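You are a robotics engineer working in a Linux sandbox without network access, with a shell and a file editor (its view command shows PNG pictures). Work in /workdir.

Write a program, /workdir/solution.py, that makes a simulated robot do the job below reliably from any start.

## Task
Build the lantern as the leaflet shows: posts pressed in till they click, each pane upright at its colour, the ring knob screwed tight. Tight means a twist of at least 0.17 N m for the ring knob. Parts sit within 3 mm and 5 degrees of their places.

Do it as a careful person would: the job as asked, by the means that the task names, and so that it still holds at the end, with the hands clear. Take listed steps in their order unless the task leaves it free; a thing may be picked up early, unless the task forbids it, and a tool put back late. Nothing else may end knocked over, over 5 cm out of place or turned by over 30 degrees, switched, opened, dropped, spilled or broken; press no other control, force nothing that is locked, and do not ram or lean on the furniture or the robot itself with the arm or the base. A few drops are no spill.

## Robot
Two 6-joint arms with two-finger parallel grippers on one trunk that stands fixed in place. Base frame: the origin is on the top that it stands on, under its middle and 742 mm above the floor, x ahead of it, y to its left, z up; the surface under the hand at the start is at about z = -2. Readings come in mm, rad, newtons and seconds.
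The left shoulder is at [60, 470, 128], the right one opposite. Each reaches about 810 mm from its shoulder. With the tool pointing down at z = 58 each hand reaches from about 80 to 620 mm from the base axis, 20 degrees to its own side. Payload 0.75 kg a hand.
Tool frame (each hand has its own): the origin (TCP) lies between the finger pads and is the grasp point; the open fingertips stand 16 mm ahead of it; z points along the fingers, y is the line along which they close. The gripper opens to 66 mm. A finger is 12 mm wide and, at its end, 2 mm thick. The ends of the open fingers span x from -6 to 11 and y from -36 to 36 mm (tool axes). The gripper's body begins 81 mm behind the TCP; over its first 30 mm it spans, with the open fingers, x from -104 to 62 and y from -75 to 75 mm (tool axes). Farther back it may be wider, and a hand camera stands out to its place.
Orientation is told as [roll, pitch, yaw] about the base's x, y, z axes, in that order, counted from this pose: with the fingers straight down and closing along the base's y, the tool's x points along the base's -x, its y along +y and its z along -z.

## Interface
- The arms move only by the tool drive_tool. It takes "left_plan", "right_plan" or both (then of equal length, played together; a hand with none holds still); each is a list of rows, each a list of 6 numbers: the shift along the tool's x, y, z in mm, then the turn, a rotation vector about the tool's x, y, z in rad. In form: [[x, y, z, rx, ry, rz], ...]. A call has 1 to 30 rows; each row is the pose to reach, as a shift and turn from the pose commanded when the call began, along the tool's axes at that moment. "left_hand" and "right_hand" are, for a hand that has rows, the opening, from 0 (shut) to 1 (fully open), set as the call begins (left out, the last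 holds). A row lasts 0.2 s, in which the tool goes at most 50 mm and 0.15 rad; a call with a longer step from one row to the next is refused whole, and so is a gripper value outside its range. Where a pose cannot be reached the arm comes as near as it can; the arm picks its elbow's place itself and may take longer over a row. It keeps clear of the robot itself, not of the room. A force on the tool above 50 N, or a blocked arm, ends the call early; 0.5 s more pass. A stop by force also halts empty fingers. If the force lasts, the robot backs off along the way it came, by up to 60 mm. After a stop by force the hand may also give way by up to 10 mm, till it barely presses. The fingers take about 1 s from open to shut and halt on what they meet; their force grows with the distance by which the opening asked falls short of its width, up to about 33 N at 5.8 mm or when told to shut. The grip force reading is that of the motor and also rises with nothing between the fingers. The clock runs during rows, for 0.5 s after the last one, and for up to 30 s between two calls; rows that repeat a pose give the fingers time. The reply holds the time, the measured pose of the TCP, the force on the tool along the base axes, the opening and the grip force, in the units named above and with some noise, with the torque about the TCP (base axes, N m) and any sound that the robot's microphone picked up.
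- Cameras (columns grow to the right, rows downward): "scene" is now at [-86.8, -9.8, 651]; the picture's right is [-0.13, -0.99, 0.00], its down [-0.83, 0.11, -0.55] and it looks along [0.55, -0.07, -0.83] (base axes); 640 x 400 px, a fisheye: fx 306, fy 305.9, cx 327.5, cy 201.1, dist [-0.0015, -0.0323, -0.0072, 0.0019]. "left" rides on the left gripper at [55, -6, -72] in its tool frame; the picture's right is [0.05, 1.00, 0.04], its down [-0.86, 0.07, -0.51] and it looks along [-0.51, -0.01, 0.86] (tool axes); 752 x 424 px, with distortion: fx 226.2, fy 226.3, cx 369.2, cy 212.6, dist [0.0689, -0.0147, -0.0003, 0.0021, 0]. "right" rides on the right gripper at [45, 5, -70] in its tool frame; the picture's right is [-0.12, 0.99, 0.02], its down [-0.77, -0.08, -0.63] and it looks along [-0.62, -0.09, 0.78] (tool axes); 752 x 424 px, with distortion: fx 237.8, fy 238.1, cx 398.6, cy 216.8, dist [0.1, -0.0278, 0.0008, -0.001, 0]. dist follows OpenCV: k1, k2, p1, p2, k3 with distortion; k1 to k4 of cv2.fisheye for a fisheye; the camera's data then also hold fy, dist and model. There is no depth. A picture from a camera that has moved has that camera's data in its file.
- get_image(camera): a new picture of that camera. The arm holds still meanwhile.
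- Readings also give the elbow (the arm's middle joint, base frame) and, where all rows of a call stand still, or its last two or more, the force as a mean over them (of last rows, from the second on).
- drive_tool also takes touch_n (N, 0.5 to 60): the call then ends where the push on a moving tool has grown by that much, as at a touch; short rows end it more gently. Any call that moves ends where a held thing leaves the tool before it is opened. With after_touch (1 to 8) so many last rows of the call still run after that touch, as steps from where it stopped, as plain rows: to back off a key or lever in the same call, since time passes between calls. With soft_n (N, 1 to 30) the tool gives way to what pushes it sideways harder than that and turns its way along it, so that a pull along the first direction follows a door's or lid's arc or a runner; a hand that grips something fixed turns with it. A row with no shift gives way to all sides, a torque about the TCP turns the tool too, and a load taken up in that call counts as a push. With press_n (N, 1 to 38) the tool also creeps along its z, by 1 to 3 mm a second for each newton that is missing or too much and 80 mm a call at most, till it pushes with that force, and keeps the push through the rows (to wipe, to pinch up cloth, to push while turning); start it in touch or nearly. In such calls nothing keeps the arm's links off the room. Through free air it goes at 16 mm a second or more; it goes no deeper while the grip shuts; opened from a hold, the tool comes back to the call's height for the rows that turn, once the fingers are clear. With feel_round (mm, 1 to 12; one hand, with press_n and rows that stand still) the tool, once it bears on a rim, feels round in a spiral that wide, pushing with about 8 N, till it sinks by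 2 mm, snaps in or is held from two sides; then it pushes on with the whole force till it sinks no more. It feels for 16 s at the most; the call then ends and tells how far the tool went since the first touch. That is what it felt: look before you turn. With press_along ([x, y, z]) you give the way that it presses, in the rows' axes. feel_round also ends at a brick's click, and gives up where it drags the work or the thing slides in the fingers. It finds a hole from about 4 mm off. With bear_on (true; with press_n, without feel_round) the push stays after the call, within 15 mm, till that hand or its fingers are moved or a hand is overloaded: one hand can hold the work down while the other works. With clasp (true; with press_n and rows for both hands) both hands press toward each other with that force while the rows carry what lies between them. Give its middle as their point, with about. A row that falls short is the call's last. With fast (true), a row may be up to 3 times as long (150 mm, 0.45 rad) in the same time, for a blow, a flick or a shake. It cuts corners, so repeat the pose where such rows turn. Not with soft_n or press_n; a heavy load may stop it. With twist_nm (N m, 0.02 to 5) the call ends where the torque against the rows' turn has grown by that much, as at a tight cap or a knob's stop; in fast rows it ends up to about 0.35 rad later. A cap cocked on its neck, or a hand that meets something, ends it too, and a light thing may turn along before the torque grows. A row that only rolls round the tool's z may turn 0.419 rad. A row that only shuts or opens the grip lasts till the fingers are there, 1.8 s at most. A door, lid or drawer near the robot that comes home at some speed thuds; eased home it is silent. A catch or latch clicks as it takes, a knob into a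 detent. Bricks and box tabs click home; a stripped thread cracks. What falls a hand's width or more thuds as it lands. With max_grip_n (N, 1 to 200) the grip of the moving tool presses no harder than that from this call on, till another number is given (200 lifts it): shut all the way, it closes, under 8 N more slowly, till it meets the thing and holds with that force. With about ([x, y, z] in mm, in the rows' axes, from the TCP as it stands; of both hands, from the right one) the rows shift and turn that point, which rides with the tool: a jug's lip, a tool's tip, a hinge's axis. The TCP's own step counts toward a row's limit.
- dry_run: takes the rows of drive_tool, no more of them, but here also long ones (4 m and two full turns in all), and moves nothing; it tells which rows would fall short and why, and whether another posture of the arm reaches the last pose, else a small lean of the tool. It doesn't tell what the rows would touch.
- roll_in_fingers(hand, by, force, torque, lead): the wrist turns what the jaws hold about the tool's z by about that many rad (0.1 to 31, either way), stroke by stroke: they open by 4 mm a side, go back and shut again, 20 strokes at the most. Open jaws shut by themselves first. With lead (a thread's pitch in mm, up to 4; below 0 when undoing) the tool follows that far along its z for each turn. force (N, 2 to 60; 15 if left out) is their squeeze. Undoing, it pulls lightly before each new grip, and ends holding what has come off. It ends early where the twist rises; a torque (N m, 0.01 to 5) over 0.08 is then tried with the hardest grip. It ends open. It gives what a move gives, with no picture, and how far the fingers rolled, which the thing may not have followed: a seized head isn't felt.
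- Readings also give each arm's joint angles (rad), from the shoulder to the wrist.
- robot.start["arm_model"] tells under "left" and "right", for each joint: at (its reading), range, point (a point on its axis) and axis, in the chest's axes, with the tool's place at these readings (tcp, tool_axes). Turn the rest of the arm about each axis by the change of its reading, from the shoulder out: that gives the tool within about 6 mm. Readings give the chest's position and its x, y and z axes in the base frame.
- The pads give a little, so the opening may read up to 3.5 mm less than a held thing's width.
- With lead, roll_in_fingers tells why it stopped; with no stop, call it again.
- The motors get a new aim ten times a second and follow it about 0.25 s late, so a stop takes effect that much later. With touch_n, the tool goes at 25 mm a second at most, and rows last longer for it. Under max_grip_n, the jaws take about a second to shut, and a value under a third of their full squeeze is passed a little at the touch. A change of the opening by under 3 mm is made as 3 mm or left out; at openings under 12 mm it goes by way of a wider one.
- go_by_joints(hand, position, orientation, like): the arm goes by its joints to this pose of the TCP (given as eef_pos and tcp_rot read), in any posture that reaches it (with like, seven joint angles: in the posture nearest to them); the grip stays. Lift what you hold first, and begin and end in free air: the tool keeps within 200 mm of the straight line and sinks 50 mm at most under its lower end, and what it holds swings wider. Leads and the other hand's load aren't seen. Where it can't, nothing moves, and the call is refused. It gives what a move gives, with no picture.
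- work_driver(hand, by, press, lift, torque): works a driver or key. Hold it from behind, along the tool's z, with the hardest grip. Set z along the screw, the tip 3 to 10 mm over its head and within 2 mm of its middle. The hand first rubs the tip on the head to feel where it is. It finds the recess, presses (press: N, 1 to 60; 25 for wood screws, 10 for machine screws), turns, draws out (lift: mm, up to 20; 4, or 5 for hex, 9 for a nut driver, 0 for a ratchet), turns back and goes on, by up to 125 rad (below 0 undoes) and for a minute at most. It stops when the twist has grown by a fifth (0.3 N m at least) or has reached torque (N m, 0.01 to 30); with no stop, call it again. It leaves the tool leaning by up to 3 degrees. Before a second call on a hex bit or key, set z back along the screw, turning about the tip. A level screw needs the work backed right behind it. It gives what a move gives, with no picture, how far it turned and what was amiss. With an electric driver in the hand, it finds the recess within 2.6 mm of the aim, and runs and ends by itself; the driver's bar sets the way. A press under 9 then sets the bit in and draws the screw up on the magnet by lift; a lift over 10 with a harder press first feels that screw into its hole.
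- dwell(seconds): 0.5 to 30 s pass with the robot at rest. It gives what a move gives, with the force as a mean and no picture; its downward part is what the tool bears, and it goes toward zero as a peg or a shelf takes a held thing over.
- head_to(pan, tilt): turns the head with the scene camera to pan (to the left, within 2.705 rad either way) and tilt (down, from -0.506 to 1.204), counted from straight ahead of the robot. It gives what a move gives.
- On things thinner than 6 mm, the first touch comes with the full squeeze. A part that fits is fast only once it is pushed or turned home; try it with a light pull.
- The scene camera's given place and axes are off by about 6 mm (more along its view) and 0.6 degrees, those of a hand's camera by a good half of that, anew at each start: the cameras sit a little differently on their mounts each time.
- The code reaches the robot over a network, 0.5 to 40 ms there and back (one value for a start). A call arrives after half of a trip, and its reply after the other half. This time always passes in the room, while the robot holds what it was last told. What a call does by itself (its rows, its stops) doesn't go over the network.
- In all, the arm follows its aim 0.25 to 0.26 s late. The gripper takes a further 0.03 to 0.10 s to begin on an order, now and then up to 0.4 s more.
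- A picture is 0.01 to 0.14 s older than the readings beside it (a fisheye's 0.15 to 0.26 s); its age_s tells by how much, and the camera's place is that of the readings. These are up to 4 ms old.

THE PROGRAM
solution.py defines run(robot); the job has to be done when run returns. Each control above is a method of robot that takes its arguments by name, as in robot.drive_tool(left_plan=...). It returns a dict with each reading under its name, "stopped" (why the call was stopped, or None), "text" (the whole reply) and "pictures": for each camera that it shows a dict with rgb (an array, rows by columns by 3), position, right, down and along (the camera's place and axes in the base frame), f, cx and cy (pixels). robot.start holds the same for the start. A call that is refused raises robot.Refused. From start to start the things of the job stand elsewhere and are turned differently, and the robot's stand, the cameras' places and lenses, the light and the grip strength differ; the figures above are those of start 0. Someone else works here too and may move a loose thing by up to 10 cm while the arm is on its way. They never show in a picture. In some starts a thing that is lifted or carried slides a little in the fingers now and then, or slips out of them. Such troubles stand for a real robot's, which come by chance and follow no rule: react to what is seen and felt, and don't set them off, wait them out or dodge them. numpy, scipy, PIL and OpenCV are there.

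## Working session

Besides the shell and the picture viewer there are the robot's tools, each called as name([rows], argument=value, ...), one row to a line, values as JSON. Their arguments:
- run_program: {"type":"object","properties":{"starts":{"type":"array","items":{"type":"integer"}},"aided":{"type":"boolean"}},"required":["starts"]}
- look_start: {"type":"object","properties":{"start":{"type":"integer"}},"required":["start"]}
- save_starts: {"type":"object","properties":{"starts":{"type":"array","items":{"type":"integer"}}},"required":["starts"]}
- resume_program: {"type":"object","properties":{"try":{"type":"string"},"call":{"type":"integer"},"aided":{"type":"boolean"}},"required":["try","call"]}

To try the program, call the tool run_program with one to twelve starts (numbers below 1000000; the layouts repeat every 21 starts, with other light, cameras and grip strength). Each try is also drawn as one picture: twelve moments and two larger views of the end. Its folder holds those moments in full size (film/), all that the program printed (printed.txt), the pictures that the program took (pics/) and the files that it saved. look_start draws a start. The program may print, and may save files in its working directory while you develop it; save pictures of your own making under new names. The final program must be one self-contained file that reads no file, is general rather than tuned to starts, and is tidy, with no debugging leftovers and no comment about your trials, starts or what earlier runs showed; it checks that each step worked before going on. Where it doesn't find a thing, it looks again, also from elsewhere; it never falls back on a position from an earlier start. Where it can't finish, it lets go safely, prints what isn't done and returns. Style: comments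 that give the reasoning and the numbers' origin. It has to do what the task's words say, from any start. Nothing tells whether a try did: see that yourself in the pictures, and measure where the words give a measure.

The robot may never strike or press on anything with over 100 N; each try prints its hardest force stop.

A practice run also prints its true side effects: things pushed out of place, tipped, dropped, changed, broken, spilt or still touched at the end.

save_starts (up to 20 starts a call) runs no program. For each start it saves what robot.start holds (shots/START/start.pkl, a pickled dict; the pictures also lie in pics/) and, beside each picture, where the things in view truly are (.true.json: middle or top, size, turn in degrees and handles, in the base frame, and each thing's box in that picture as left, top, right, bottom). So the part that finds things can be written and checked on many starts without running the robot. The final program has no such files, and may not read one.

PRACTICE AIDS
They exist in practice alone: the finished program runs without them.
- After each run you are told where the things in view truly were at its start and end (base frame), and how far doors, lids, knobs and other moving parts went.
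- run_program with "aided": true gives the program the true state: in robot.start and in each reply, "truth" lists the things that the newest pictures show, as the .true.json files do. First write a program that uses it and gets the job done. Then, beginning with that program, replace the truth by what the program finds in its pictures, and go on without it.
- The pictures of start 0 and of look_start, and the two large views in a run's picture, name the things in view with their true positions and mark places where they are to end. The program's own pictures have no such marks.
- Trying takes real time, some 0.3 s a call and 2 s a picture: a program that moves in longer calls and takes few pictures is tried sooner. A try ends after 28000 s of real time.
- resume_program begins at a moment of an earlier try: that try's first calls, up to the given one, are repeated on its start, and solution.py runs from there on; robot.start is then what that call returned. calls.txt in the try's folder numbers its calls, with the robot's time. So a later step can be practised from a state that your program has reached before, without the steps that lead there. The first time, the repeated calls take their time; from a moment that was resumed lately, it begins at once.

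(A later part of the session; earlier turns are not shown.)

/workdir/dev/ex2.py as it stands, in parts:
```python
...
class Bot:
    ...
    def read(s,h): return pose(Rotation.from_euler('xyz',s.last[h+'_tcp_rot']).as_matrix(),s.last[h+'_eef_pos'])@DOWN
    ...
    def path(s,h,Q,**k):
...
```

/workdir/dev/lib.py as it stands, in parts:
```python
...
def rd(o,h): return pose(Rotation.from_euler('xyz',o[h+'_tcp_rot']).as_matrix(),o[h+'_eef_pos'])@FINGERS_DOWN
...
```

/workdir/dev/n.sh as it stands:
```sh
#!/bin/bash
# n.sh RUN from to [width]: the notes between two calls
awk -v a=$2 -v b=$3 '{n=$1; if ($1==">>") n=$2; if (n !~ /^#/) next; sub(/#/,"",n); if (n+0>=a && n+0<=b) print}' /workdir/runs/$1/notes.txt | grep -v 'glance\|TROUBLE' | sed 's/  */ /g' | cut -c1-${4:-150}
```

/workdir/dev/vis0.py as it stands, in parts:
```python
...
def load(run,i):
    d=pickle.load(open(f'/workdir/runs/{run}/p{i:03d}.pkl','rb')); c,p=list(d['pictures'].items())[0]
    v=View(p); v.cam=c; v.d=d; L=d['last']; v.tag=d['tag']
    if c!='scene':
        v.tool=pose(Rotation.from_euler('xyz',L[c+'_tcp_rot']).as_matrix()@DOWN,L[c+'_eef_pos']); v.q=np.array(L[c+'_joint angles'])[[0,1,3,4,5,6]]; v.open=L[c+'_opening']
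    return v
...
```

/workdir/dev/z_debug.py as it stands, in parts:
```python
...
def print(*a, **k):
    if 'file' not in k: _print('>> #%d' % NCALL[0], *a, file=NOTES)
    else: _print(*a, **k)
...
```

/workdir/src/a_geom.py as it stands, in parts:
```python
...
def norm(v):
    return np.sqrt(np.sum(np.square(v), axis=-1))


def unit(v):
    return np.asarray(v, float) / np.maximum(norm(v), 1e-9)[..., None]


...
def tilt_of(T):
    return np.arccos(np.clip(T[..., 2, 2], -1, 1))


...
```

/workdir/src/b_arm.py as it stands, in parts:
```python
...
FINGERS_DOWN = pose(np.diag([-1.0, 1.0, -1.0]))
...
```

```bash
cd /workdir/dev; grep '^>>' ../runs/031_start116/notes.txt | cut -c1-110 | head -60; cat ../src/h_motion.py
```

```text
>> #62 sliding the base within reach
>> #71 trying again: the right arm was stopped: stopped in row 9 (right hand): the held thing left the tool; t
>> #71 the base has slipped out of the hand
>> #74 looking for the base
>> #75 sliding the base within reach
>> #85 trying again: the right arm was stopped: stopped in row 8 (right hand): the held thing left the tool; t
>> #85 the base has slipped out of the hand
>> #88 looking for the base
>> #89 sliding the base within reach
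>> #102 trying again: the right arm was stopped: stopped in row 11 (right hand): the held thing left the tool;
>> #102 the base has slipped out of the hand
>> #105 looking for the base
>> #106 sliding the base within reach
>> #117 trying again: the right arm was stopped: stopped in row 7 (right hand): the held thing left the tool; 
>> #117 the base has slipped out of the hand
>> #120 looking for the base
>> #121 sliding the base within reach
>> #132 trying again: the right arm was stopped: stopped in row 7 (right hand): the held thing left the tool; 
>> #132 the base has slipped out of the hand
>> #135 looking for the base
>> #136 sliding the base within reach
>> #148 trying again: the right arm was stopped: stopped in row 9 (right hand): the held thing left the tool; 
>> #148 the base has slipped out of the hand
>> #151 looking for the base
>> #363 moving the candle to a handier place
>> #376 trying again: no free way for the right arm
>> #516 trying again: the candle does not go in
>> #610 trying again: the candle does not go in
>> #626 moving the candle to a handier place
>> #671 trying again: the base is not where it was
>> #682 trying again: the base is not where it was
>> #687 looking for the base
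>> #1221 the ring knob took a twist of 0.50 N m, as the wrist reads it
>> #1228 the roof is 1.3 mm off the base's axis
>> #1235 the roof is 0.2 mm off the base's axis
>> #1242 The lantern is built.
# ----------------------------------------------------------------------------
# Moving the soft arms
# ----------------------------------------------------------------------------

# A joint trails its aim by its friction's worth (rad), and gives to the arm's weight (rad per N m).
PLAY = np.array([0.0028, 0.009, 0.0075, 0.0035, 0.004, 0.0025])
GIVE = np.array([0, 0.0026, 0.0022, 0.015, 0.01, 0])
LEAST_STEP = np.array([0.0007, 0.0009, 0.001, 0.002, 0.002, 0.003])  # smaller ones are lost in the readings' noise


def read_pose(reading, hand):
    rotation = Rotation.from_euler("xyz", reading[hand + "_tcp_rot"]).as_matrix()
    return pose(rotation, reading[hand + "_eef_pos"]) @ FINGERS_DOWN


def short_rows(start, poses):
    """The poses, with more put in where a step is longer than a row may be."""
    rows = [start]
    for T in poses:
        way = to_six(inv(rows[-1]) @ T)
        count = 1 + int(max(norm(way[:3]) / 48, norm(way[3:]) / 0.14))
        rows.extend(rows[-1] @ from_six(np.linspace(0, way, count + 1)[1:]))
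    return np.array(rows[1:])


class Body:
    """The robot's controls in terms of true poses, with the joints' friction made up for."""

    def __init__(self, robot):
        self.robot, start = robot, robot.start
        self.world = World({hand: inv(read_pose(start, hand)) @ given_pose(start["pictures"][hand]) for hand in SIDE})
        self.take_in(start)
        self.pictures = {camera: Picture(camera, data, self.world.joints, self.world.openings)
                         for camera, data in start["pictures"].items()}
        self.aim = {hand: read_pose(start, hand) for hand in SIDE}  # the commanded pose, from which rows count
        self.aim_known = dict.fromkeys(SIDE, False)
        self.lead = {hand: np.array([-PLAY, PLAY]) for hand in SIDE}  # what it takes to move each joint down and up
        self.heard = ""

    def take_in(self, reply):
        self.reading = reply
        for hand in SIDE:
            self.world.moved(hand, inverse(hand, read_pose(reply, hand)), reply[hand + "_opening"])

    def call(self, control, **arguments):
        try:
            reply = getattr(self.robot, control)(**arguments)
        except self.robot.Refused as refusal:
            raise Trouble(f"{control} was refused: {refusal}") from None
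        if "left_eef_pos" in reply:
            self.take_in(reply)
        self.heard += str(reply.get("heard", ""))
        return reply

    def snap(self, camera):
        data = self.call("get_image", camera=camera)["pictures"][camera]
        self.pictures[camera] = Picture(camera, data, self.world.joints, self.world.openings)
        return self.pictures[camera]

    def force(self, hand):
        return np.array(self.reading.get(hand + "_mean force", self.reading[hand + "_contact_force"]), float)

    def send(self, hand, aims, **options):
        """Plays commanded poses as rows. Returns whether they all ran."""
        aims = short_rows(self.aim[hand], aims)
        for first in range(0, len(aims), 30):
            rows = aims[first:first + 30]
            plan = to_six(inv(self.aim[hand]) @ rows).round(6).tolist()
            reply = self.call("drive_tool", **{hand + "_plan": plan}, **options)
            self.aim[hand] = rows[-1]
            if reply["stopped"] or "measured one" in reply["text"] or "out of reach" in reply["text"]:
                self.lose_aim(hand)
                return False
        return True

    def lose_aim(self, hand):
        self.aim[hand], self.aim_known[hand] = read_pose(self.reading, hand), False

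    def command(self, hand, q):
        """Aims the joints at q, close by. This ends three times as exactly as rows do."""
        T = forward(hand, q)
        angles = Rotation.from_matrix((T @ FINGERS_DOWN)[:3, :3]).as_euler("xyz")
        reply = self.call("go_by_joints", hand=hand, position=place_of(T).tolist(), orientation=angles.tolist(),
                          like=np.insert(q, 2, 0).tolist())
        self.aim[hand], self.aim_known[hand] = T, True
        if reply["stopped"]:
            self.lose_aim(hand)
            raise Trouble(f"the {hand} arm was stopped: {reply['stopped']}")

    def regain_aim(self, hand):
        """Commands, in free air, the pose that the arm has anyway, so that rows count from a known pose."""
        self.lead[hand] = np.array([-PLAY, PLAY])
        self.command(hand, self.aims_for(hand, self.world.joints[hand], 0))

    def aims_for(self, hand, wanted, sense):
        """Each joint is aimed ahead by what it takes to move it in its sense; with none, at the middle of its play."""
        lead = self.lead[hand]
        return wanted - GIVE * weight_torques(hand, wanted) + lead.mean(axis=0) + sense * (lead[1] - lead[0]) / 2

    def learn_lead(self, hand, wanted, sense, rate):
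        """What a move in free air has left over corrects the lead."""
        lead = self.lead[hand] + rate * wrap(wanted - self.world.joints[hand]) * np.array([sense < 0, sense > 0])
        self.lead[hand] = np.clip(lead, np.array([-PLAY, PLAY]) - 0.015, np.array([-PLAY, PLAY]) + 0.015)

    def follow(self, hand, tools, touching=False, **options):
        """Takes the tool through true poses, a row each."""
        wanted = np.vstack([self.world.joints[hand], self.world.joints_for(hand, tools)])
        sense, last = np.zeros(wanted.shape), wanted[0]
        for i in range(1, len(wanted)):
            moves = abs(wanted[i] - last) > LEAST_STEP
            sense[i], last = np.where(moves, np.sign(wanted[i] - last), sense[i - 1]), np.where(moves, wanted[i], last)
        sense[0] = 0.7 * sense[1]
        wanted, sense = np.vstack([wanted, wanted[-1], wanted[-1]]), np.vstack([sense, sense[-1], sense[-1]])
        if not self.send(hand, forward(hand, self.aims_for(hand, wanted, sense)), **options):
            raise Trouble(f"the {hand} arm was stopped: {self.reading['stopped'] or 'out of reach'}")
        if not touching:
            self.learn_lead(hand, wanted[-1], sense[-1], 0.15 if self.aim_known[hand] else 0.6)

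    def straight(self, hand, T, step=12.0, **options):
        """Takes the tool to T in a line, slowing down toward its end."""
        start = self.world.tool(hand)
        way = to_six(inv(start) @ T)
        count = int(np.ceil(np.pi / 2 * max(norm(way[:3]) / step, norm(way[3:]) / 0.1, 1)))
        self.follow(hand, start @ from_six(np.outer(np.sin(np.linspace(0, np.pi / 2, count + 1)[1:]), way)), **options)

    def nudge(self, hand, T, point, sinking=False):
        """A small, exact move, after which the point of the tool is where the pose T has it.

        The wrist's joints stick and then jump by some 0.005 rad. Those that are nearly right are
        therefore left alone, and the three large joints make up for them.
        """
        world, now = self.world, self.world.joints[hand]
        wanted = world.joints_for(hand, T)
        wanted[3:] = np.where(abs(wanted - now) < (0.016 if sinking else 0.007), now, wanted)[3:]
        places = apply(world.tool(hand, wanted + 1e-4 * np.eye(4, 6, -1)), point)
        levers = (places[1:] - places[0]) / 1e-4
        wanted[:3] += np.linalg.solve(levers.T, apply(T, point) - places[0])
        if sinking:
            # A joint aimed to rise gives way at the least touch, so it is left alone if it adds little sideways.
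            effects = levers * (wanted - now)[:3, None]
            sideways = norm(effects[:, :2])
            wanted[:3] = np.where((effects[:, 2] > sideways) & (sideways < 0.5), now[:3], wanted[:3])
        sense = np.sign(wanted - now) * (abs(wanted - now) > LEAST_STEP)
        self.command(hand, self.aims_for(hand, wanted, sense))
        if not sinking:
            self.learn_lead(hand, wanted, sense, 0.45)

    def settle(self, hand, T, points=((0, 0, 0),), within=0.6, tries=6):
        """Nudges the tool to T till the points that it carries are within so much sideways. Returns their miss."""
        for attempt in range(tries + 1):
            off = apply(self.world.tool(hand), points) - apply(T, points)
            miss = max(norm(off * [1, 1, 0.5]).max(), within * gap(self.world.tool(hand), T)[1] / DEG)
            if miss < within or attempt == tries:
                note('settled', attempt, '%.2f' % miss)
                return miss
            self.nudge(hand, T, np.mean(points, axis=0))

    def travel(self, hand, goal, opening=None):
        """Goes to the joint angles by a free way, changing the opening as it sets off."""
        space = Space(self.world, hand, max(opening or 0, self.world.openings[hand]))
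        corners = space.route(goal)
        rows = np.vstack([space.between(a, b, 30 if len(space.load) else 36)[1:] for a, b in zip(corners, corners[1:])])
        options = {} if opening is None else {hand + "_hand": opening / FULL_OPENING}
        self.follow(hand, forward(hand, rows), **options)
        if not self.aim_known[hand] and space.clearance(goal[None])[0] > 10:
            self.regain_aim(hand)

    def grip(self, hand, opening, **options):
        self.send(hand, np.array([self.aim[hand]] * 2), **{hand + "_hand": min(opening / FULL_OPENING, 1.0)}, **options)
```

```bash
cd /workdir/dev; cat slides.py; python slides.py 2>&1 | tail -50 | cut -c1-200; ./n.sh 031_start116 360 385 170; sed -n 1,176p ../src/g_plan.py
```

```text
from lib import *
out=[];T={}
for d in sorted(glob.glob('/workdir/runs/'+sys.argv[1]+'_*')):
    L=pickle.load(open(d+'/log.pkl','rb'));cur={}
    for e in L['pics'][:420]:
        W=e['world']
        for k,t in enumerate(W['things']):
            st=W['state'][71+6*k:77+6*k]*[1,1,1,57,57,57]
            if t['parent'] in SIDE and t['name']!='fingers': cur.setdefault(t['name'],[]).append((e['call'],L['calls'][e['call']-1][2].get('time',0),st))
            elif t['name'] in cur:
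                h=cur.pop(t['name']);m=max(h,key=lambda x:norm(x[2][[0,2,4]]))
                T.setdefault(t['name'].split()[-1] if 'post' not in t['name'] else 'post',[]).append(h[-1][1]-h[0][1])
                if norm(m[2][[0,2,4]])>3.5: print(d[-11:],t['name'],h[0][0],'-',h[-1][0],'%.0fs'%(h[-1][1]-h[0][1]),m[2][[0,2,4]].round(1),'z:',' '.join('%.0f'%x[2][2] for x in h[:14]))
print({k:np.percentile(v,[50,90,100]).round().tolist() for k,v in T.items()})
Traceback (most recent call last):
  File "/workdir/dev/slides.py", line 3, in <module>
    for d in sorted(glob.glob('/workdir/runs/'+sys.argv[1]+'_*')):
                                               ~~~~~~~~^^^
IndexError: list index out of range
 #360 final True -0.039197093192059995 [ 0.35 0.16 -0.17 0.07 0.18 -0.22]
 #360 MARK done post 4 t=676 cpu=116
>> #363 moving the candle to a handier place
 #363 pick candle right 9.2
 #373 settled 4 0.32
 #374 gripped candle 38.8 40.09263010821464 32.9 [ 1.17 3.71 -0.77]
 #376 in hand [ 0.28 -0.05 -0.72 -0.31 0.11 0.08]
>> #376 trying again: no free way for the right arm
# ----------------------------------------------------------------------------
# Free space, ways through it, and places to look from
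# ----------------------------------------------------------------------------


class Trouble(Exception):
    """A step cannot go on as planned."""


class Missing(Trouble):
    def __init__(self, thing):
        super().__init__(f"the {thing.name} is not where it was")
        self.thing = thing


STAND_SHAPE, ROOM_SHAPE = stand_shape(), room_shape()


def shape_balls(shape, scale):
    """A thing in the hand collides as its edges do."""
    return np.vstack([np.c_[shape.points, abs(shape.radii)][::3], np.pad(shape.corners[::2], ((0, 0), (0, 1)))]) * scale


def ball_gap(balls, others):
    """The least gap between two sets of balls, for each of a stack of the first."""
    a, b = balls[..., :3], others[..., :3]
    squares = np.sum(a * a, axis=-1)[..., None] + np.sum(b * b, axis=-1)[..., None, :] - 2 * a @ np.swapaxes(b, -1, -2)
    return (np.sqrt(abs(squares)) - balls[..., 3:] - others[..., None, :, 3]).min(axis=(-1, -2))


def shape_gap(balls, shape, T, scale):
    """The least gap between a shape at T and each of a stack of sets of balls."""
    points, radii = apply(inv(T), balls[..., :3]) / scale, balls[..., 3]
    gaps = np.maximum(shape.corners.min(axis=0) - points, points - shape.corners.max(axis=0)).max(axis=-1)
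    near = gaps < radii + 40
    gaps[near] = shape.distance(points[near])
    return (gaps * scale - radii).min(axis=-1)


class Space:
    """The room that one arm has, as things and the other arm stand now."""

    def __init__(self, world, hand, opening=None, ignore=(), loaded=True, alone=False):
        self.world, self.hand = world, hand
        self.opening = world.openings[hand] if opening is None else opening
        hands = (hand, OTHER[hand]) if alone else (hand,)
        things = [t for t in world.known() if t not in ignore and t.parent not in hands]
        self.solids = [(t.shape, world.pose(t), world.size(t)) for t in things]
        if world.table_end is not None:
            self.solids.append((ROOM_SHAPE, world.table_end, 1.0))
        self.balls = POLE_BALLS
        if not alone:
            self.balls = np.vstack([POLE_BALLS, world.standing_arm(OTHER[hand], None, world.openings[OTHER[hand]])])
        self.load, held = np.zeros((0, 4)), world.held(hand)
        if held and loaded:
            self.load = carried(inv(world.tool(hand)) @ world.pose(held), shape_balls(held.shape, world.scale))

    def clearance(self, q):
        """For rows of joint angles, the gap to the nearest obstacle; -99 where they are out of range."""
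        result = np.full(len(q), -99.0)
        usable = np.flatnonzero(in_range(q) & in_range(q - self.world.state[ARM[self.hand]][ZERO]))
        for start in range(0, len(usable), 300):
            rows = usable[start:start + 300]
            frames = links(self.hand, q[rows])
            balls = np.concatenate([self.world.arm_balls(self.hand, frames, self.opening),
                                    carried(frames[-1], self.load)], axis=1)
            # The robot refuses to come close to itself, so its own parts count as larger.
            # Only between a hand (from ball 16 on) and its own arm do the balls overstate the bulk.
            gaps = [(balls[..., 2] - balls[..., 3]).min(axis=1) - self.world.table,
                    ball_gap(balls, self.balls) - 22,
                    shape_gap(balls[:, 6:], STAND_SHAPE, np.eye(4), 1.0) - 22,
                    ball_gap(balls[:, 16:], balls[:, :11]) + 14]
            result[rows] = np.min(gaps + [shape_gap(balls, *solid) for solid in self.solids], axis=0)
        return result

    def room(self, poses):
        """The clearance for any stack of tool poses."""
        return self.clearance(inverse(self.hand, poses).reshape(-1, 6)).reshape(poses.shape[:-2])

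    def between(self, a, b, step):
        """Joint angles from a to b, so close that the tool goes at most a step (and 0.11 rad) from one to the next."""
        tools = forward(self.hand, np.linspace(a, b, 9))
        distances, angles = gap(tools[:-1], tools[1:])
        return np.linspace(a, b, 2 + int(8 * max(distances.max() / step, angles.max() / min(step / 150, 0.11))))

    def route(self, goal):
        """Corner points of a free way to the goal: the shortest path through random postures.

        Legs are checked only once they are on that path. The way keeps as wide a margin as can
        be had, except near its ends.
        """
        start = np.clip(self.world.posture(self.hand), LOWEST + 0.001, HIGHEST - 0.001)
        ends = np.array([start, goal])
        tools, room = forward(self.hand, ends), self.clearance(ends)
        lifted = inverse(self.hand, shift(z=np.array([[40], [90], [150], [220]])) @ tools).reshape(-1, 6)
        drawn_in = inverse(self.hand, tools @ shift(z=np.array([[-50], [-120]]))).reshape(-1, 6)
        mixed = start + RANDOM.uniform(-0.2, 1.2, (500, 1)).clip(0, 1) * (goal - start)
        scatter = RANDOM.normal((0, -0.3, 0, 0, 0, 0), (0.25, 0.3, 0.4, 0.3, 0.35, 0.4), (500, 6))
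        mixed += scatter * RANDOM.uniform(0.2, 1.5, (500, 1))
        nodes = np.vstack([lifted, drawn_in, mixed])
        spare = self.clearance(nodes)

        def free(a, b, margin):
            q = self.between(a, b, 12)
            distances, angles = gap(tools[:, None], forward(self.hand, q))
            needed = np.minimum(margin, (room[:, None] - 1.5 + 0.15 * (distances + 60 * angles)).min(axis=0))
            return np.all(self.clearance(q) >= needed)

        for margin in (35, 18, 8):
            points = np.vstack([ends, nodes[spare > margin][:120]])
            cost = norm((points[:, None] - points) * [450, 450, 350, 150, 200, 100]) + 30
            passed = set()
            for _ in range(150):
                before = dijkstra(cost, indices=0, return_predecessors=True)[1]
                if before[1] < 0:
                    break
                path = [1]
                while path[0]:
                    path.insert(0, before[path[0]])
                for leg in set(zip(path, path[1:])) - passed:
                    if not free(points[leg[0]], points[leg[1]], margin):
                        cost[leg] = cost[leg[::-1]] = np.inf
                        cost[[node for node in leg if node > 1]] += 25  # its other legs are likely blocked too
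                        break
                    passed.add(leg)
                else:
                    return points[path]
        raise Trouble(f"no free way for the {self.hand} arm")


def sharpness(world, things, focus, radius, hand, picture, tools):
    """For each tool pose and each thing, how well the hand's camera would fix the thing's place near the focus.

    A visible edge tells the place across the plane through it and the eye, the better the nearer it is.
    """
    cameras = tools @ world.lens(hand)
    eyes, fingers = place_of(cameras)[:, None], fingers_shape(world.openings[hand])
    other_arm = world.standing_arm(OTHER[hand], None, world.openings[OTHER[hand]])
    poses = {thing: world.pose(thing) for thing in world.known()}
    result = []
    for thing in things:
        points = apply(poses[thing], thing.shape.points * world.scale)
        weights = np.exp(-0.5 * (norm(points - focus) / radius) ** 2) + 1e-9
        chosen = np.searchsorted(np.cumsum(weights), np.linspace(0.01, 0.99, 40) * weights.sum())
        points, ways = points[chosen], thing.shape.ways[chosen] @ poses[thing][:3, :3].T
        seen = picture.shows(apply(inv(cameras), points), 15) & ~behind_balls(points, eyes, other_arm, 3)
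        seen &= ~fingers.hides(apply(inv(tools), points), place_of(world.lens(hand)), 2)
        for other, T in poses.items():
            size = world.size(other)
            margin = -0.2 if other is thing else 1
            hidden = other.shape.hides(apply(inv(T), points) / size, apply(inv(T), eyes) / size, margin)
            seen &= ~hidden | (other is thing) & (thing.shape.radii[chosen] != 0)
        across = np.cross(ways, unit(points - eyes)) * (seen * 150 / np.maximum(norm(points - eyes), 100))[..., None]
        result.append(np.swapaxes(across, 1, 2) @ across / 40)
    return np.array(result)


def viewpoints(space, things, focus, radius, picture, already=0.0):
    """Joint angles from which to look at the things round the focus, best first, each with its sharpness."""
    world, hand, count = space.world, space.hand, 6000
    sight = aimed(RANDOM.uniform(-np.pi, np.pi, count), RANDOM.uniform(0, 95 * DEG, count),
                  RANDOM.normal(0, 0.8, count))
    # The focus is to show beyond the fingertips or between them.
    tools = sight @ turn(x=RANDOM.normal(0, 0.2, count)) @ turn(y=RANDOM.uniform(8 * DEG, 45 * DEG, count))
    distance = 90 + RANDOM.exponential(50 + radius / 2, (count, 1))
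    tools[:, :3, 3] = focus - distance * sight[:, :3, 2] - apply(tools, place_of(world.lens(hand)))
    tools = tools[leeway(inverse(hand, tools)) > 0.05][:1500]
    tools = tools[space.room(tools) > 22][:200]
    if not len(tools):
        raise Trouble(f"the {hand} camera has nowhere to look from")
    q, gained = inverse(hand, tools), sharpness(world, things, focus, radius, hand, picture, tools)
    blur = np.sqrt(np.trace(np.linalg.inv(gained + already + 0.01 * np.eye(3)), axis1=-1, axis2=-2)).mean(axis=0)
    order = np.argsort(blur * (1 + 0.02 * norm(q - world.joints[hand])))
    return [(q[i], gained[:, i:i + 1]) for i in order[:4]]
```

```bash
cd /workdir/dev; cat lib.py | head -60; cat z_debug.py; cat calls.py
```

```text
import sys,glob,pickle,json,time,os
os.environ['OMP_NUM_THREADS']='1';os.environ['OPENBLAS_NUM_THREADS']='1'
for f in sorted(glob.glob('/workdir/src/[a-y]_*.py')): exec(compile(open(f).read(),f,'exec'))
np.set_printoptions(suppress=True,precision=2,linewidth=200)
cv2.setNumThreads(1)
def rd(o,h): return pose(Rotation.from_euler('xyz',o[h+'_tcp_rot']).as_matrix(),o[h+'_eef_pos'])@FINGERS_DOWN
def oldrun(run):
    D=[pickle.load(open(f,'rb')) for f in sorted(glob.glob(f'/workdir/runs/{run}/p???.pkl'))]
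    mounts={};truth={}
    for h in SIDE:
        M=[inv(rd(d['last'],h))@given_pose(d['pictures'][h]) for d in D if h in d['pictures']]
        mounts[h]=M[0]@from_six(np.median(to_six(inv(M[0])@np.array(M)),0)) if M else shift(50,0,-70)
    P=[]
    for d in D:
        c,p=list(d['pictures'].items())[0];J={h:inverse(h,rd(d['last'],h)) for h in SIDE}
        if c in SIDE: J[c]=inverse(c,given_pose(p)@inv(mounts[c]))
        P.append(Picture(c,p,J,{h:d['last'][h+'_opening'] for h in SIDE}));P[-1].truth=d.get('truth',[])
    return P,mounts
def shot(n):
    d=pickle.load(open(f'/workdir/shots/{n}/start.pkl','rb'));J={h:inverse(h,rd(d,h)) for h in SIDE}
    P={c:Picture(c,p,J,{h:66. for h in SIDE}) for c,p in d['pictures'].items()};tr=[]
    for c in P:
        for t in json.load(open(f'/workdir/shots/{n}/pics/000_{c}.true.json'))['things']:
            if not any(t['name']==u['name'] and t.get('centre')==u.get('centre') for u in tr): tr.append(t)
    return P,{h:inv(rd(d,h))@P[h].given for h in SIDE},tr
def crop(pic,uv,size=(500,380),pad=10,cols=None,gamma=.7,text='',r=1.):
    lo,hi=uv.min(0)-pad,uv.max(0)+pad; c=(lo+hi)/2; k=min(np.array(size)/(hi-lo))*(1 if pic.camera=='scene' else -1)
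    A=np.array([[k,0,size[0]/2-k*c[0]],[0,k,size[1]/2-k*c[1]]]); im=cv2.warpAffine((255*(pic.rgb[...,::-1]/255)**gamma).astype(np.uint8),A,size,flags=cv2.INTER_CUBIC)
    for i,p in enumerate(uv): cv2.circle(im,tuple(np.round((A[:,:2]@p+A[:,2])*16).astype(int)),int(16*r),(255,0,255) if cols is None else cols[i],-1,cv2.LINE_AA,4)
    cv2.putText(im,text,(4,14),0,.45,(0,255,255),1)
    return im
def overlay(w,pic,th,T=None,**k):
    T,s=T or w.relation(pic,th,w.state)[:2];P,n=w.visible_edges(pic,th,T,s)
    if len(P)<2: P=th.shape.points
    return crop(pic,pic.project(apply(T,P*s)),**k)
def grid(ims,cols=3,name='a'):
    ims=list(ims)
    while len(ims)%cols: ims.append(ims[0]*0)
    cv2.imwrite(f'/workdir/v/{name}.png',np.vstack([np.hstack(ims[r:r+cols]) for r in range(0,len(ims),cols)]))
def from_truth(w,tr,dv=doubt(.7,.3,.3,.7)):
    s=[t for t in tr if t['name']=='lantern base'][0]['size'][0]/156;out=[]
    for t in tr:
        n=t['name'];lie=np.eye(4);d=dv
        if n=='lantern base': f=base_shape;a=()
        elif n=='lantern candle': f=candle_shape;a=()
        elif n.endswith(' pane'): f=pane_shape;a=();lie=shift(z=8);d=doubt(1.5,.5,1.5,1)
        elif n=='top frame': f=frame_shape;a=()
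        elif n=='copper roof': f=roof_shape;a=()
        elif n=='corner post': f=post_shape;a=();lie=shift(z=24)
        elif n=='ring knob': f=knob_shape;a=();lie=shift(z=17.3)@shift(y=24)@turn(x=106*DEG);d=doubt(3,1,2,3)
        elif n=='post holder': f=holder_shape;a=(100,40,24)
        elif n=='pane holder': f=holder_shape;a=(88,60,30)
        else: continue
        th=w.add(n,f(*a));th.make=(f,a);w.put(th,None,standing(*t['centre'][:2],0,t['yaw']*DEG),d,lie);out.append(th)
    w.state[SCALE]=s;w.spread[0,0]=.003**2;w.state[TABLE]=[t for t in tr if t['name']=='lantern base'][0]['foot_top_z'][0];w.spread[1,1]=.3
    return out
def note(*a): print('  #',*a)
def mark(*a): pass
def restore(w, d):
    w.state, w.spread, w.mounts, w.joints, w.openings = d['state'].copy(), d['spread'].astype(float), d['mounts'], dict(d['joints']), dict(d['openings'])


# ---- DEBUG LAYER ----
import pickle, time, traceback, zlib, base64
np.set_printoptions(suppress=True, precision=2, linewidth=200)
LOG = dict(pics=[], fits=[], calls=[], marks=[])
NCALL = [0]
def note(*a): print('  #%d' % NCALL[0], *a, file=NOTES); NOTES.flush()
NOTES = open('notes.txt', 'w')
_print = print
def print(*a, **k):
    if 'file' not in k: _print('>> #%d' % NCALL[0], *a, file=NOTES)
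    else: _print(*a, **k)
def dump(w, full=False):
    ix = lambda p: w.things.index(p) if isinstance(p, Thing) else p
    return dict(state=w.state.copy(), spread=w.spread.copy() if full else w.spread.astype(np.float32), mounts=w.mounts, table_end=w.table_end, joints=dict(w.joints), openings=dict(w.openings),
                things=[dict(name=t.name, parent=ix(t.parent), seat=t.seat, lie=t.lie, known=t.known, built=t.built, seen_close=t.seen_close, home=t.home, origin=t.origin and (ix(t.origin[0]),)+t.origin[1:]) for t in w.things])
_call, _snap, _see = Body.call, Body.snap, World.see
def call(self, control, **k):
    if NCALL[0] > 1400: raise RuntimeError('call budget')
    r = _call(self, control, **k); NCALL[0] += 1
    LOG['calls'].append((control, k, {a: b for a, b in r.items() if a != 'pictures'}))
    odd = [l for l in r['text'].splitlines() if not l.startswith(('left_', 'right_', 'time', 'chest', 'head', 'left joints', 'right joints', 'stops so far'))]
    if odd and control != 'get_image': note(control, ' / '.join(odd)[:400])
    return r
def snap(self, camera):
    p = _snap(self, camera); p.index = len(LOG['pics'])
    LOG['pics'].append(dict(call=NCALL[0], world=dump(self.world), pic={k: v for k, v in p.__dict__.items() if k not in ('rgb', 'vivid', 'grains')}, truth=LOG['calls'][-1][2].get('truth')))
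    return p
def see(self, picture, thing, *a, **k):
    r = _see(self, picture, thing, *a, **k)
    if r is not None: LOG['fits'].append((getattr(picture, 'index', -1), self.things.index(thing), r, *self.last))
    if r == 0: note('miss', thing.name, 'pic', getattr(picture, 'index', -1), picture.camera, 'm%.2f n%d s%.0f' % self.last[:3])
    return r
Body.call, Body.snap, World.see = call, snap, see
def mark(job, name):
    extra = {k: v for k, v in job.__dict__.items() if k in ('aim', 'aim_known', 'lead', 'pan', 'site')}
    LOG['marks'].append(pickle.dumps(dict(name=name, call=NCALL[0], world=dump(job.world, True), extra=extra))); note('MARK', name, 't=%.0f cpu=%.0f' % (job.reading['time'], time.process_time()))
def restore(w, d):
    w.state, w.spread, w.mounts, w.joints, w.openings = d['state'].copy(), d['spread'].astype(float), d['mounts'], dict(d['joints']), dict(d['openings'])
    for t, e in zip(w.things, d['things']):
        t.__dict__.update(e)
        if isinstance(t.parent, int): t.parent = w.things[t.parent]
        if t.origin and isinstance(t.origin[0], int): t.origin = (w.things[t.origin[0]],)+t.origin[1:]
    w.table_end=d.get('table_end')
def resumed(robot, blob):
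    m = pickle.loads(zlib.decompress(base64.b64decode(blob)))
    class R:
        start = dict(robot.dwell(seconds=0.5))
        def __getattr__(s, k): return getattr(robot, k)
    R.start['pictures'] = {c: robot.get_image(camera=c)['pictures'][c] for c in ('left', 'right')}
    job = Job(R()); restore(job.world, m['world']); job.__dict__.update(m['extra']); job.take_in(R.start); NCALL[0] = m['call'] + 3
    return job
def run(robot):
    try: trial(robot)
    except Exception: note(traceback.format_exc()); _print(traceback.format_exc()[-300:])
    finally: pickle.dump(LOG, open('log.pkl', 'wb')); NOTES.close()
from lib import *
L=pickle.load(open(f'/workdir/runs/{sys.argv[1]}/log.pkl','rb'));o=int(sys.argv[4]) if len(sys.argv)>4 else 0
for i in range(int(sys.argv[2])-1,int(sys.argv[3])):
    c,k,r=L['calls'][i-o]
    if 'left_eef_pos' in r:
        h=k.get('hand') or ('left' if 'left_plan' in k else 'right')
        print(i+1,c[:2],h[0],len(k.get(h+'_plan',[])),'t%.0f'%r['time'],r[h+'_eef_pos'],np.round(np.array(r[h+'_tcp_rot'])/DEG,1),'F',np.round(r[h+'_contact_force']),r[h+'_opening'],r.get('heard',''),(r['stopped'] or '')[:40])
```

```bash
cd /workdir/dev; cat > t53.py <<'E'
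from lib import *
import re
for d in sorted(glob.glob('/workdir/runs/0[123]*_*')):
    if not os.path.exists(d+'/notes.txt') or not os.path.exists(d+'/log.pkl'): continue
    N=open(d+'/notes.txt').read()
    g=[int(x) for x in re.findall(r'#(\d+) gripped base',N)]
    if not g or int(d.split('/')[-1][:3])<20: continue
    L=pickle.load(open(d+'/log.pkl','rb'))
    for n in g:
        try:
            c,k,r=L['calls'][n]; r0=L['calls'][n-1][2]
            h='left' if 'left_plan' in k else 'right'
            P=np.array(k[h+'_plan'])[-1]; T0=rd(r0,h); T1=rd(r,h)
        except Exception as e: continue
        way=T0[:3,:3]@P[:3]; ang=np.degrees(np.arccos(abs(unit(way[:2])@unit(T0[:2,1]))))
        print(d[-12:],n,h[0],'len %3.0f ang %2.0f tilt %2.0f fwd %+.2f went %3.0f dz %+.1f'%(norm(way),ang,np.degrees(tilt_of(T0@FINGERS_DOWN)),unit(way[:2])@T0[:2,2],norm((T1-T0)[:2,3]),T1[2,3]-T0[2,3]),'F0',np.round(r0[h+'_contact_force']),'F1',np.round(r[h+'_contact_force']),r0[h+'_opening'],r[h+'_opening'],'SLIP' if r['stopped'] else '')
E
python t53.py
```

```text
/021_start46 60 l len  74 ang 85 tilt  3 fwd -0.03 went  65 dz -3.9 F0 [ 1. -1.  3.] F1 [-2. 14.  1.] 51.1 51.1 
/021_start48 85 l len 135 ang 87 tilt  1 fwd +0.00 went 126 dz -3.8 F0 [-4.  8.  0.] F1 [-1. 16.  0.] 50.3 50.3 
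/023_start51 88 l len 172 ang 11 tilt  3 fwd +0.02 went 168 dz -1.0 F0 [  6. -14.  -1.] F1 [  7. -15.   0.] 50.8 50.8 
/023_start52 117 l len 198 ang 71 tilt 17 fwd +0.29 went 180 dz +1.2 F0 [-7.  8.  0.] F1 [-3. 13. -1.] 51.5 51.9 
/023_start53 60 r len  83 ang 79 tilt  4 fwd -0.06 went  79 dz -3.5 F0 [3. 4. 8.] F1 [ 7.  9. -3.] 50.0 50.0 
/023_start55 58 l len 166 ang  9 tilt  3 fwd -0.00 went 159 dz -3.7 F0 [ 0. -3.  4.] F1 [-2. 17. -6.] 49.0 49.0 
/023_start56 109 r len 144 ang 17 tilt  2 fwd +0.03 went 141 dz -3.6 F0 [2. 1. 4.] F1 [ 8. 10. -0.] 50.4 50.1 
/023_start57 69 r len  72 ang 44 tilt  2 fwd +0.02 went  70 dz -2.9 F0 [ 7. 11.  0.] F1 [ 6. 11.  0.] 49.0 49.0 
/023_start58 62 l len  20 ang 63 tilt  2 fwd -0.01 went  17 dz -1.8 F0 [-1.  9.  2.] F1 [-4. 17. -1.] 48.7 48.7 
/023_start60 60 r len 103 ang 73 tilt  1 fwd +0.01 went 101 dz -3.6 F0 [-5. -9.  0.] F1 [ 5. 12. -4.] 53.8 53.8 
/023_start61 63 l len  77 ang 88 tilt  2 fwd -0.01 went  64 dz -3.0 F0 [ 3. -4.  7.] F1 [-2. 17. -6.] 46.7 46.7 
/023_start62 70 l len  19 ang 24 tilt  4 fwd -0.02 went  17 dz -1.7 F0 [-3. 14.  0.] F1 [-2. 16. -2.] 46.0 46.0 
/024_start63 68 r len 105 ang 21 tilt  1 fwd +0.01 went  97 dz +0.0 F0 [2. 2. 6.] F1 [ -3. -12.  -3.] 46.0 46.0 
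/024_start66 69 r len  24 ang 39 tilt  0 fwd -0.00 went  18 dz -1.7 F0 [0. 0. 5.] F1 [ -4. -12.  -3.] 51.5 51.7 
/024_start67 71 l len  75 ang 82 tilt  3 fwd -0.03 went  68 dz -2.2 F0 [ 4. -7.  6.] F1 [-1. 11. -3.] 51.1 51.1 
/024_start69 92 l len 152 ang 90 tilt  1 fwd +0.00 went 146 dz -4.1 F0 [-5. 12.  1.] F1 [ 1. -1.  2.] 50.3 49.4 
/024_start70 63 l len  85 ang 72 tilt  4 fwd +0.06 went  82 dz -2.1 F0 [-0.  3.  2.] F1 [ 0.  2. -9.] 48.4 48.4 
/024_start71 70 l len  74 ang 55 tilt  2 fwd +0.03 went  57 dz -1.2 F0 [-3.  8.  2.] F1 [-3. 20. -3.] 49.1 49.1 
/024_start71 87 l len  21 ang 80 tilt  2 fwd +0.01 went   6 dz -0.2 F0 [  8. -19.   3.] F1 [ 10. -21.   3.] 49.1 49.1 
/024_start71 104 l len  25 ang 76 tilt  2 fwd +0.02 went   6 dz +0.1 F0 [ 1. -3.  8.] F1 [ 10. -19.   2.] 49.1 49.1 
/024_start71 125 l len  29 ang 38 tilt  2 fwd +0.03 went  15 dz -0.2 F0 [ 3. -6.  7.] F1 [-2. 19. -2.] 49.1 49.1 
/024_start72 91 l len 168 ang 11 tilt  3 fwd +0.02 went 169 dz -2.9 F0 [0. 0. 3.] F1 [  5. -12.  -8.] 50.8 50.8 
/024_start73 112 l len 196 ang 86 tilt 17 fwd +0.30 went 153 dz +3.6 F0 [-1.  2.  0.] F1 [8. 4. 4.] 51.5 51.8 
/024_start73 129 r len  41 ang 67 tilt  1 fwd +0.01 went  26 dz -1.7 F0 [-1. -1.  7.] F1 [ 9.  8. -4.] 53.3 51.8 
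/024_start74 73 r len  87 ang 81 tilt  4 fwd -0.06 went  79 dz -2.7 F0 [ 1.  2. -0.] F1 [ 8. 10. -0.] 50.0 49.0 
/025_start69 92 l len 152 ang 89 tilt  1 fwd +0.00 went 145 dz -2.5 F0 [ 1. -0.  4.] F1 [-0. 12. -2.] 50.3 50.3 
/025_start76 62 l len 163 ang  1 tilt  3 fwd +0.01 went 157 dz -3.2 F0 [ 0. -2.  3.] F1 [-2. 15. -2.] 49.0 49.0 
/025_start77 91 r len 129 ang 21 tilt  2 fwd +0.04 went 127 dz -2.7 F0 [-11. -15.   1.] F1 [ 9. 11.  0.] 50.2 50.2 
/025_start77 110 r len 110 ang  6 tilt  2 fwd +0.04 went 104 dz -3.2 F0 [-3. -3.  4.] F1 [ 8.  9. -0.] 50.2 50.2 
/025_start78 68 r len  73 ang 44 tilt  2 fwd +0.02 went  73 dz -3.8 F0 [-1. -4.  5.] F1 [ 6. 11. -3.] 49.0 49.0 
/025_start79 69 l len  20 ang 59 tilt  2 fwd -0.01 went  16 dz -1.8 F0 [-2.  6.  1.] F1 [-4. 16.  0.] 48.9 48.9 
/025_start79 87 l len  21 ang 67 tilt  2 fwd -0.01 went  18 dz -2.1 F0 [-4. 12.  1.] F1 [-4. 19. -1.] 48.9 48.9 
/025_start81 67 r len 101 ang 74 tilt  1 fwd +0.01 went  98 dz -2.6 F0 [-3. -8.  2.] F1 [ 6. 11. -1.] 53.8 53.8 
/025_start82 69 l len  19 ang 55 tilt  2 fwd +0.01 went  17 dz -1.6 F0 [ 0.  2. -1.] F1 [-4. 18. -1.] 46.8 46.8 
/025_start83 69 l len  22 ang 26 tilt  4 fwd -0.01 went  16 dz -2.1 F0 [-1.  3.  0.] F1 [-4. 20.  1.] 46.0 46.0 
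/026_start87 65 r len  23 ang 42 tilt  0 fwd -0.00 went  12 dz -0.7 F0 [-3. -5.  0.] F1 [ 8.  5. -4.] 51.5 51.1 
/026_start87 81 r len   5 ang 33 tilt  0 fwd +0.00 went   2 dz -0.3 F0 [ 0. -0.  5.] F1 [ 4.  8. -2.] 51.5 50.3 
/026_start87 97 r len   5 ang  9 tilt  0 fwd -0.00 went   2 dz -0.1 F0 [2. 4. 5.] F1 [ 2. -0. -2.] 51.5 50.4 
/026_start87 114 r len   5 ang  5 tilt  0 fwd +0.00 went   2 dz +0.1 F0 [2. 2. 4.] F1 [ 2.  1. -2.] 51.5 50.3 
/026_start88 75 l len  76 ang 88 tilt  3 fwd -0.03 went  50 dz -1.9 F0 [  3. -12.   1.] F1 [ 1. 17. -1.] 51.1 51.1 
/026_start91 71 l len 106 ang 68 tilt  4 fwd +0.06 went 105 dz -0.5 F0 [ 2. -4.  1.] F1 [-1. -1. -4.] 48.5 47.8 
/026_start92 96 r len 115 ang 62 tilt  2 fwd -0.01 went 107 dz -2.2 F0 [ 0. -0.  6.] F1 [ 8.  9. -0.] 49.3 49.0 
/026_start93 86 l len 172 ang 10 tilt  3 fwd +0.02 went 171 dz -3.5 F0 [-4. 10.  1.] F1 [  6. -13.  -2.] 50.8 50.8 
/026_start94 112 l len 198 ang 85 tilt 17 fwd +0.30 went 165 dz +3.1 F0 [ 4. -5.  6.] F1 [4. 8. 4.] 51.5 51.9 
/026_start95 71 r len  87 ang 81 tilt  4 fwd -0.06 went  80 dz -2.0 F0 [-1. -1.  0.] F1 [ 7. 10.  0.] 50.1 50.1 
/026_start97 63 l len  64 ang 14 tilt  3 fwd -0.01 went  60 dz -2.7 F0 [-2.  7.  1.] F1 [-2. 10. -2.] 49.2 48.8 
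/026_start97 80 l len 105 ang 10 tilt  3 fwd +0.01 went  99 dz -2.0 F0 [-2.  4.  4.] F1 [-2. 16. -3.] 49.2 48.2 
/026_start98 110 r len 143 ang 60 tilt  2 fwd +0.04 went 140 dz -2.4 F0 [3. 2. 4.] F1 [ 6. 10. -0.] 48.6 48.6 
027_start100 73 l len  31 ang 23 tilt  2 fwd -0.02 went  20 dz -0.4 F0 [  3. -11.   4.] F1 [-1. 17. -0.] 48.7 48.7 
027_start102 68 r len 101 ang 73 tilt  1 fwd +0.01 went  98 dz -2.5 F0 [-0. -1.  3.] F1 [ 7. 11. -4.] 53.8 53.8 
027_start103 67 l len  68 ang 72 tilt  2 fwd -0.01 went  60 dz -1.3 F0 [-2.  5.  2.] F1 [-4. 16. -4.] 46.8 46.8 
027_start104 64 l len  22 ang 22 tilt  3 fwd -0.02 went  17 dz -2.1 F0 [ 0. -0.  3.] F1 [-4. 19. -0.] 46.0 46.0 
027_start111 102 l len 135 ang 86 tilt  1 fwd +0.00 went 120 dz -2.9 F0 [ 2. -2.  7.] F1 [-0. 15. -0.] 50.2 48.6 
027_start115 113 l len 198 ang 85 tilt 17 fwd +0.29 went 167 dz +1.0 F0 [-2.  1.  2.] F1 [ 1. 13. -0.] 51.5 51.7 
/027_start90 91 l len 136 ang 89 tilt  1 fwd +0.00 went  94 dz -2.0 F0 [ 3. -6. -1.] F1 [ 3. -9.  1.] 50.3 0.0 SLIP
/027_start90 107 l len  57 ang 74 tilt  1 fwd -0.01 went  47 dz -1.6 F0 [-3. 10. -1.] F1 [-3. 17.  0.] 50.3 48.7 
/027_start90 123 l len  23 ang 49 tilt  2 fwd +0.01 went   7 dz -0.4 F0 [-1.  5.  4.] F1 [  7. -17.   1.] 50.3 50.3 
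/027_start99 66 r len  71 ang 44 tilt  2 fwd +0.02 went  70 dz -2.9 F0 [-1. -2.  2.] F1 [ 7. 11. -5.] 49.0 47.9 
031_start108 65 r len  21 ang 53 tilt  0 fwd -0.00 went  12 dz -1.5 F0 [-1. -0.  7.] F1 [ 8.  7. -6.] 51.6 51.3 
031_start109 67 l len  74 ang 86 tilt  3 fwd -0.03 went  66 dz -3.3 F0 [0. 0. 0.] F1 [-2. 19.  0.] 51.2 51.2 
031_start112 69 l len  74 ang 88 tilt  4 fwd +0.07 went  65 dz -2.3 F0 [  5. -11.   4.] F1 [-4. 18. -0.] 48.5 48.5 
031_start113 86 r len 116 ang 61 tilt  2 fwd -0.01 went 112 dz -3.1 F0 [-2. -5.  4.] F1 [ 6. 10.  0.] 49.3 49.3 
031_start114 87 l len 178 ang 17 tilt  3 fwd +0.02 went 175 dz -2.0 F0 [-3.  8. -1.] F1 [ 5. -9. -3.] 50.7 50.7 
031_start116 70 r len 105 ang 77 tilt  4 fwd -0.06 went  54 dz -2.5 F0 [ -8. -11.   1.] F1 [-1. -1. -0.] 50.0 0.0 SLIP
031_start116 84 r len  64 ang 82 tilt  4 fwd -0.06 went  47 dz -2.0 F0 [1. 0. 5.] F1 [-0.  0. -1.] 50.0 0.0 SLIP
031_start116 101 r len  84 ang 66 tilt  4 fwd -0.07 went  67 dz -1.9 F0 [-1. -3. -0.] F1 [-1.  1.  0.] 50.0 0.0 SLIP
031_start116 115 r len  41 ang 67 tilt  4 fwd -0.07 went  32 dz -3.3 F0 [-1. -3.  5.] F1 [ 6.  4. -4.] 50.0 44.2 
031_start116 130 r len  42 ang 70 tilt  4 fwd -0.07 went  33 dz -2.8 F0 [-2. -0.  4.] F1 [ 4.  3. -3.] 50.0 45.8 
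031_start116 147 r len  49 ang 76 tilt  4 fwd -0.06 went  47 dz -0.7 F0 [-3. -6.  1.] F1 [1. 1. 1.] 50.0 0.0 SLIP
031_start118 65 l len 164 ang  9 tilt  3 fwd +0.00 went 160 dz -2.6 F0 [ 1. -3.  7.] F1 [-2. 15. -8.] 49.0 49.0 
031_start119 112 r len 152 ang 55 tilt  2 fwd +0.04 went 152 dz -1.9 F0 [-2. -4.  2.] F1 [7. 9. 1.] 48.5 48.7 
031_start120 69 r len  74 ang 45 tilt  2 fwd +0.03 went  71 dz -1.4 F0 [ 1.  1. -0.] F1 [ 6. 11. -1.] 49.1 49.1 
031_start125 69 l len  20 ang 24 tilt  4 fwd -0.02 went  17 dz -3.3 F0 [-1.  3.  1.] F1 [-2. 19. -0.] 45.9 45.6 
```

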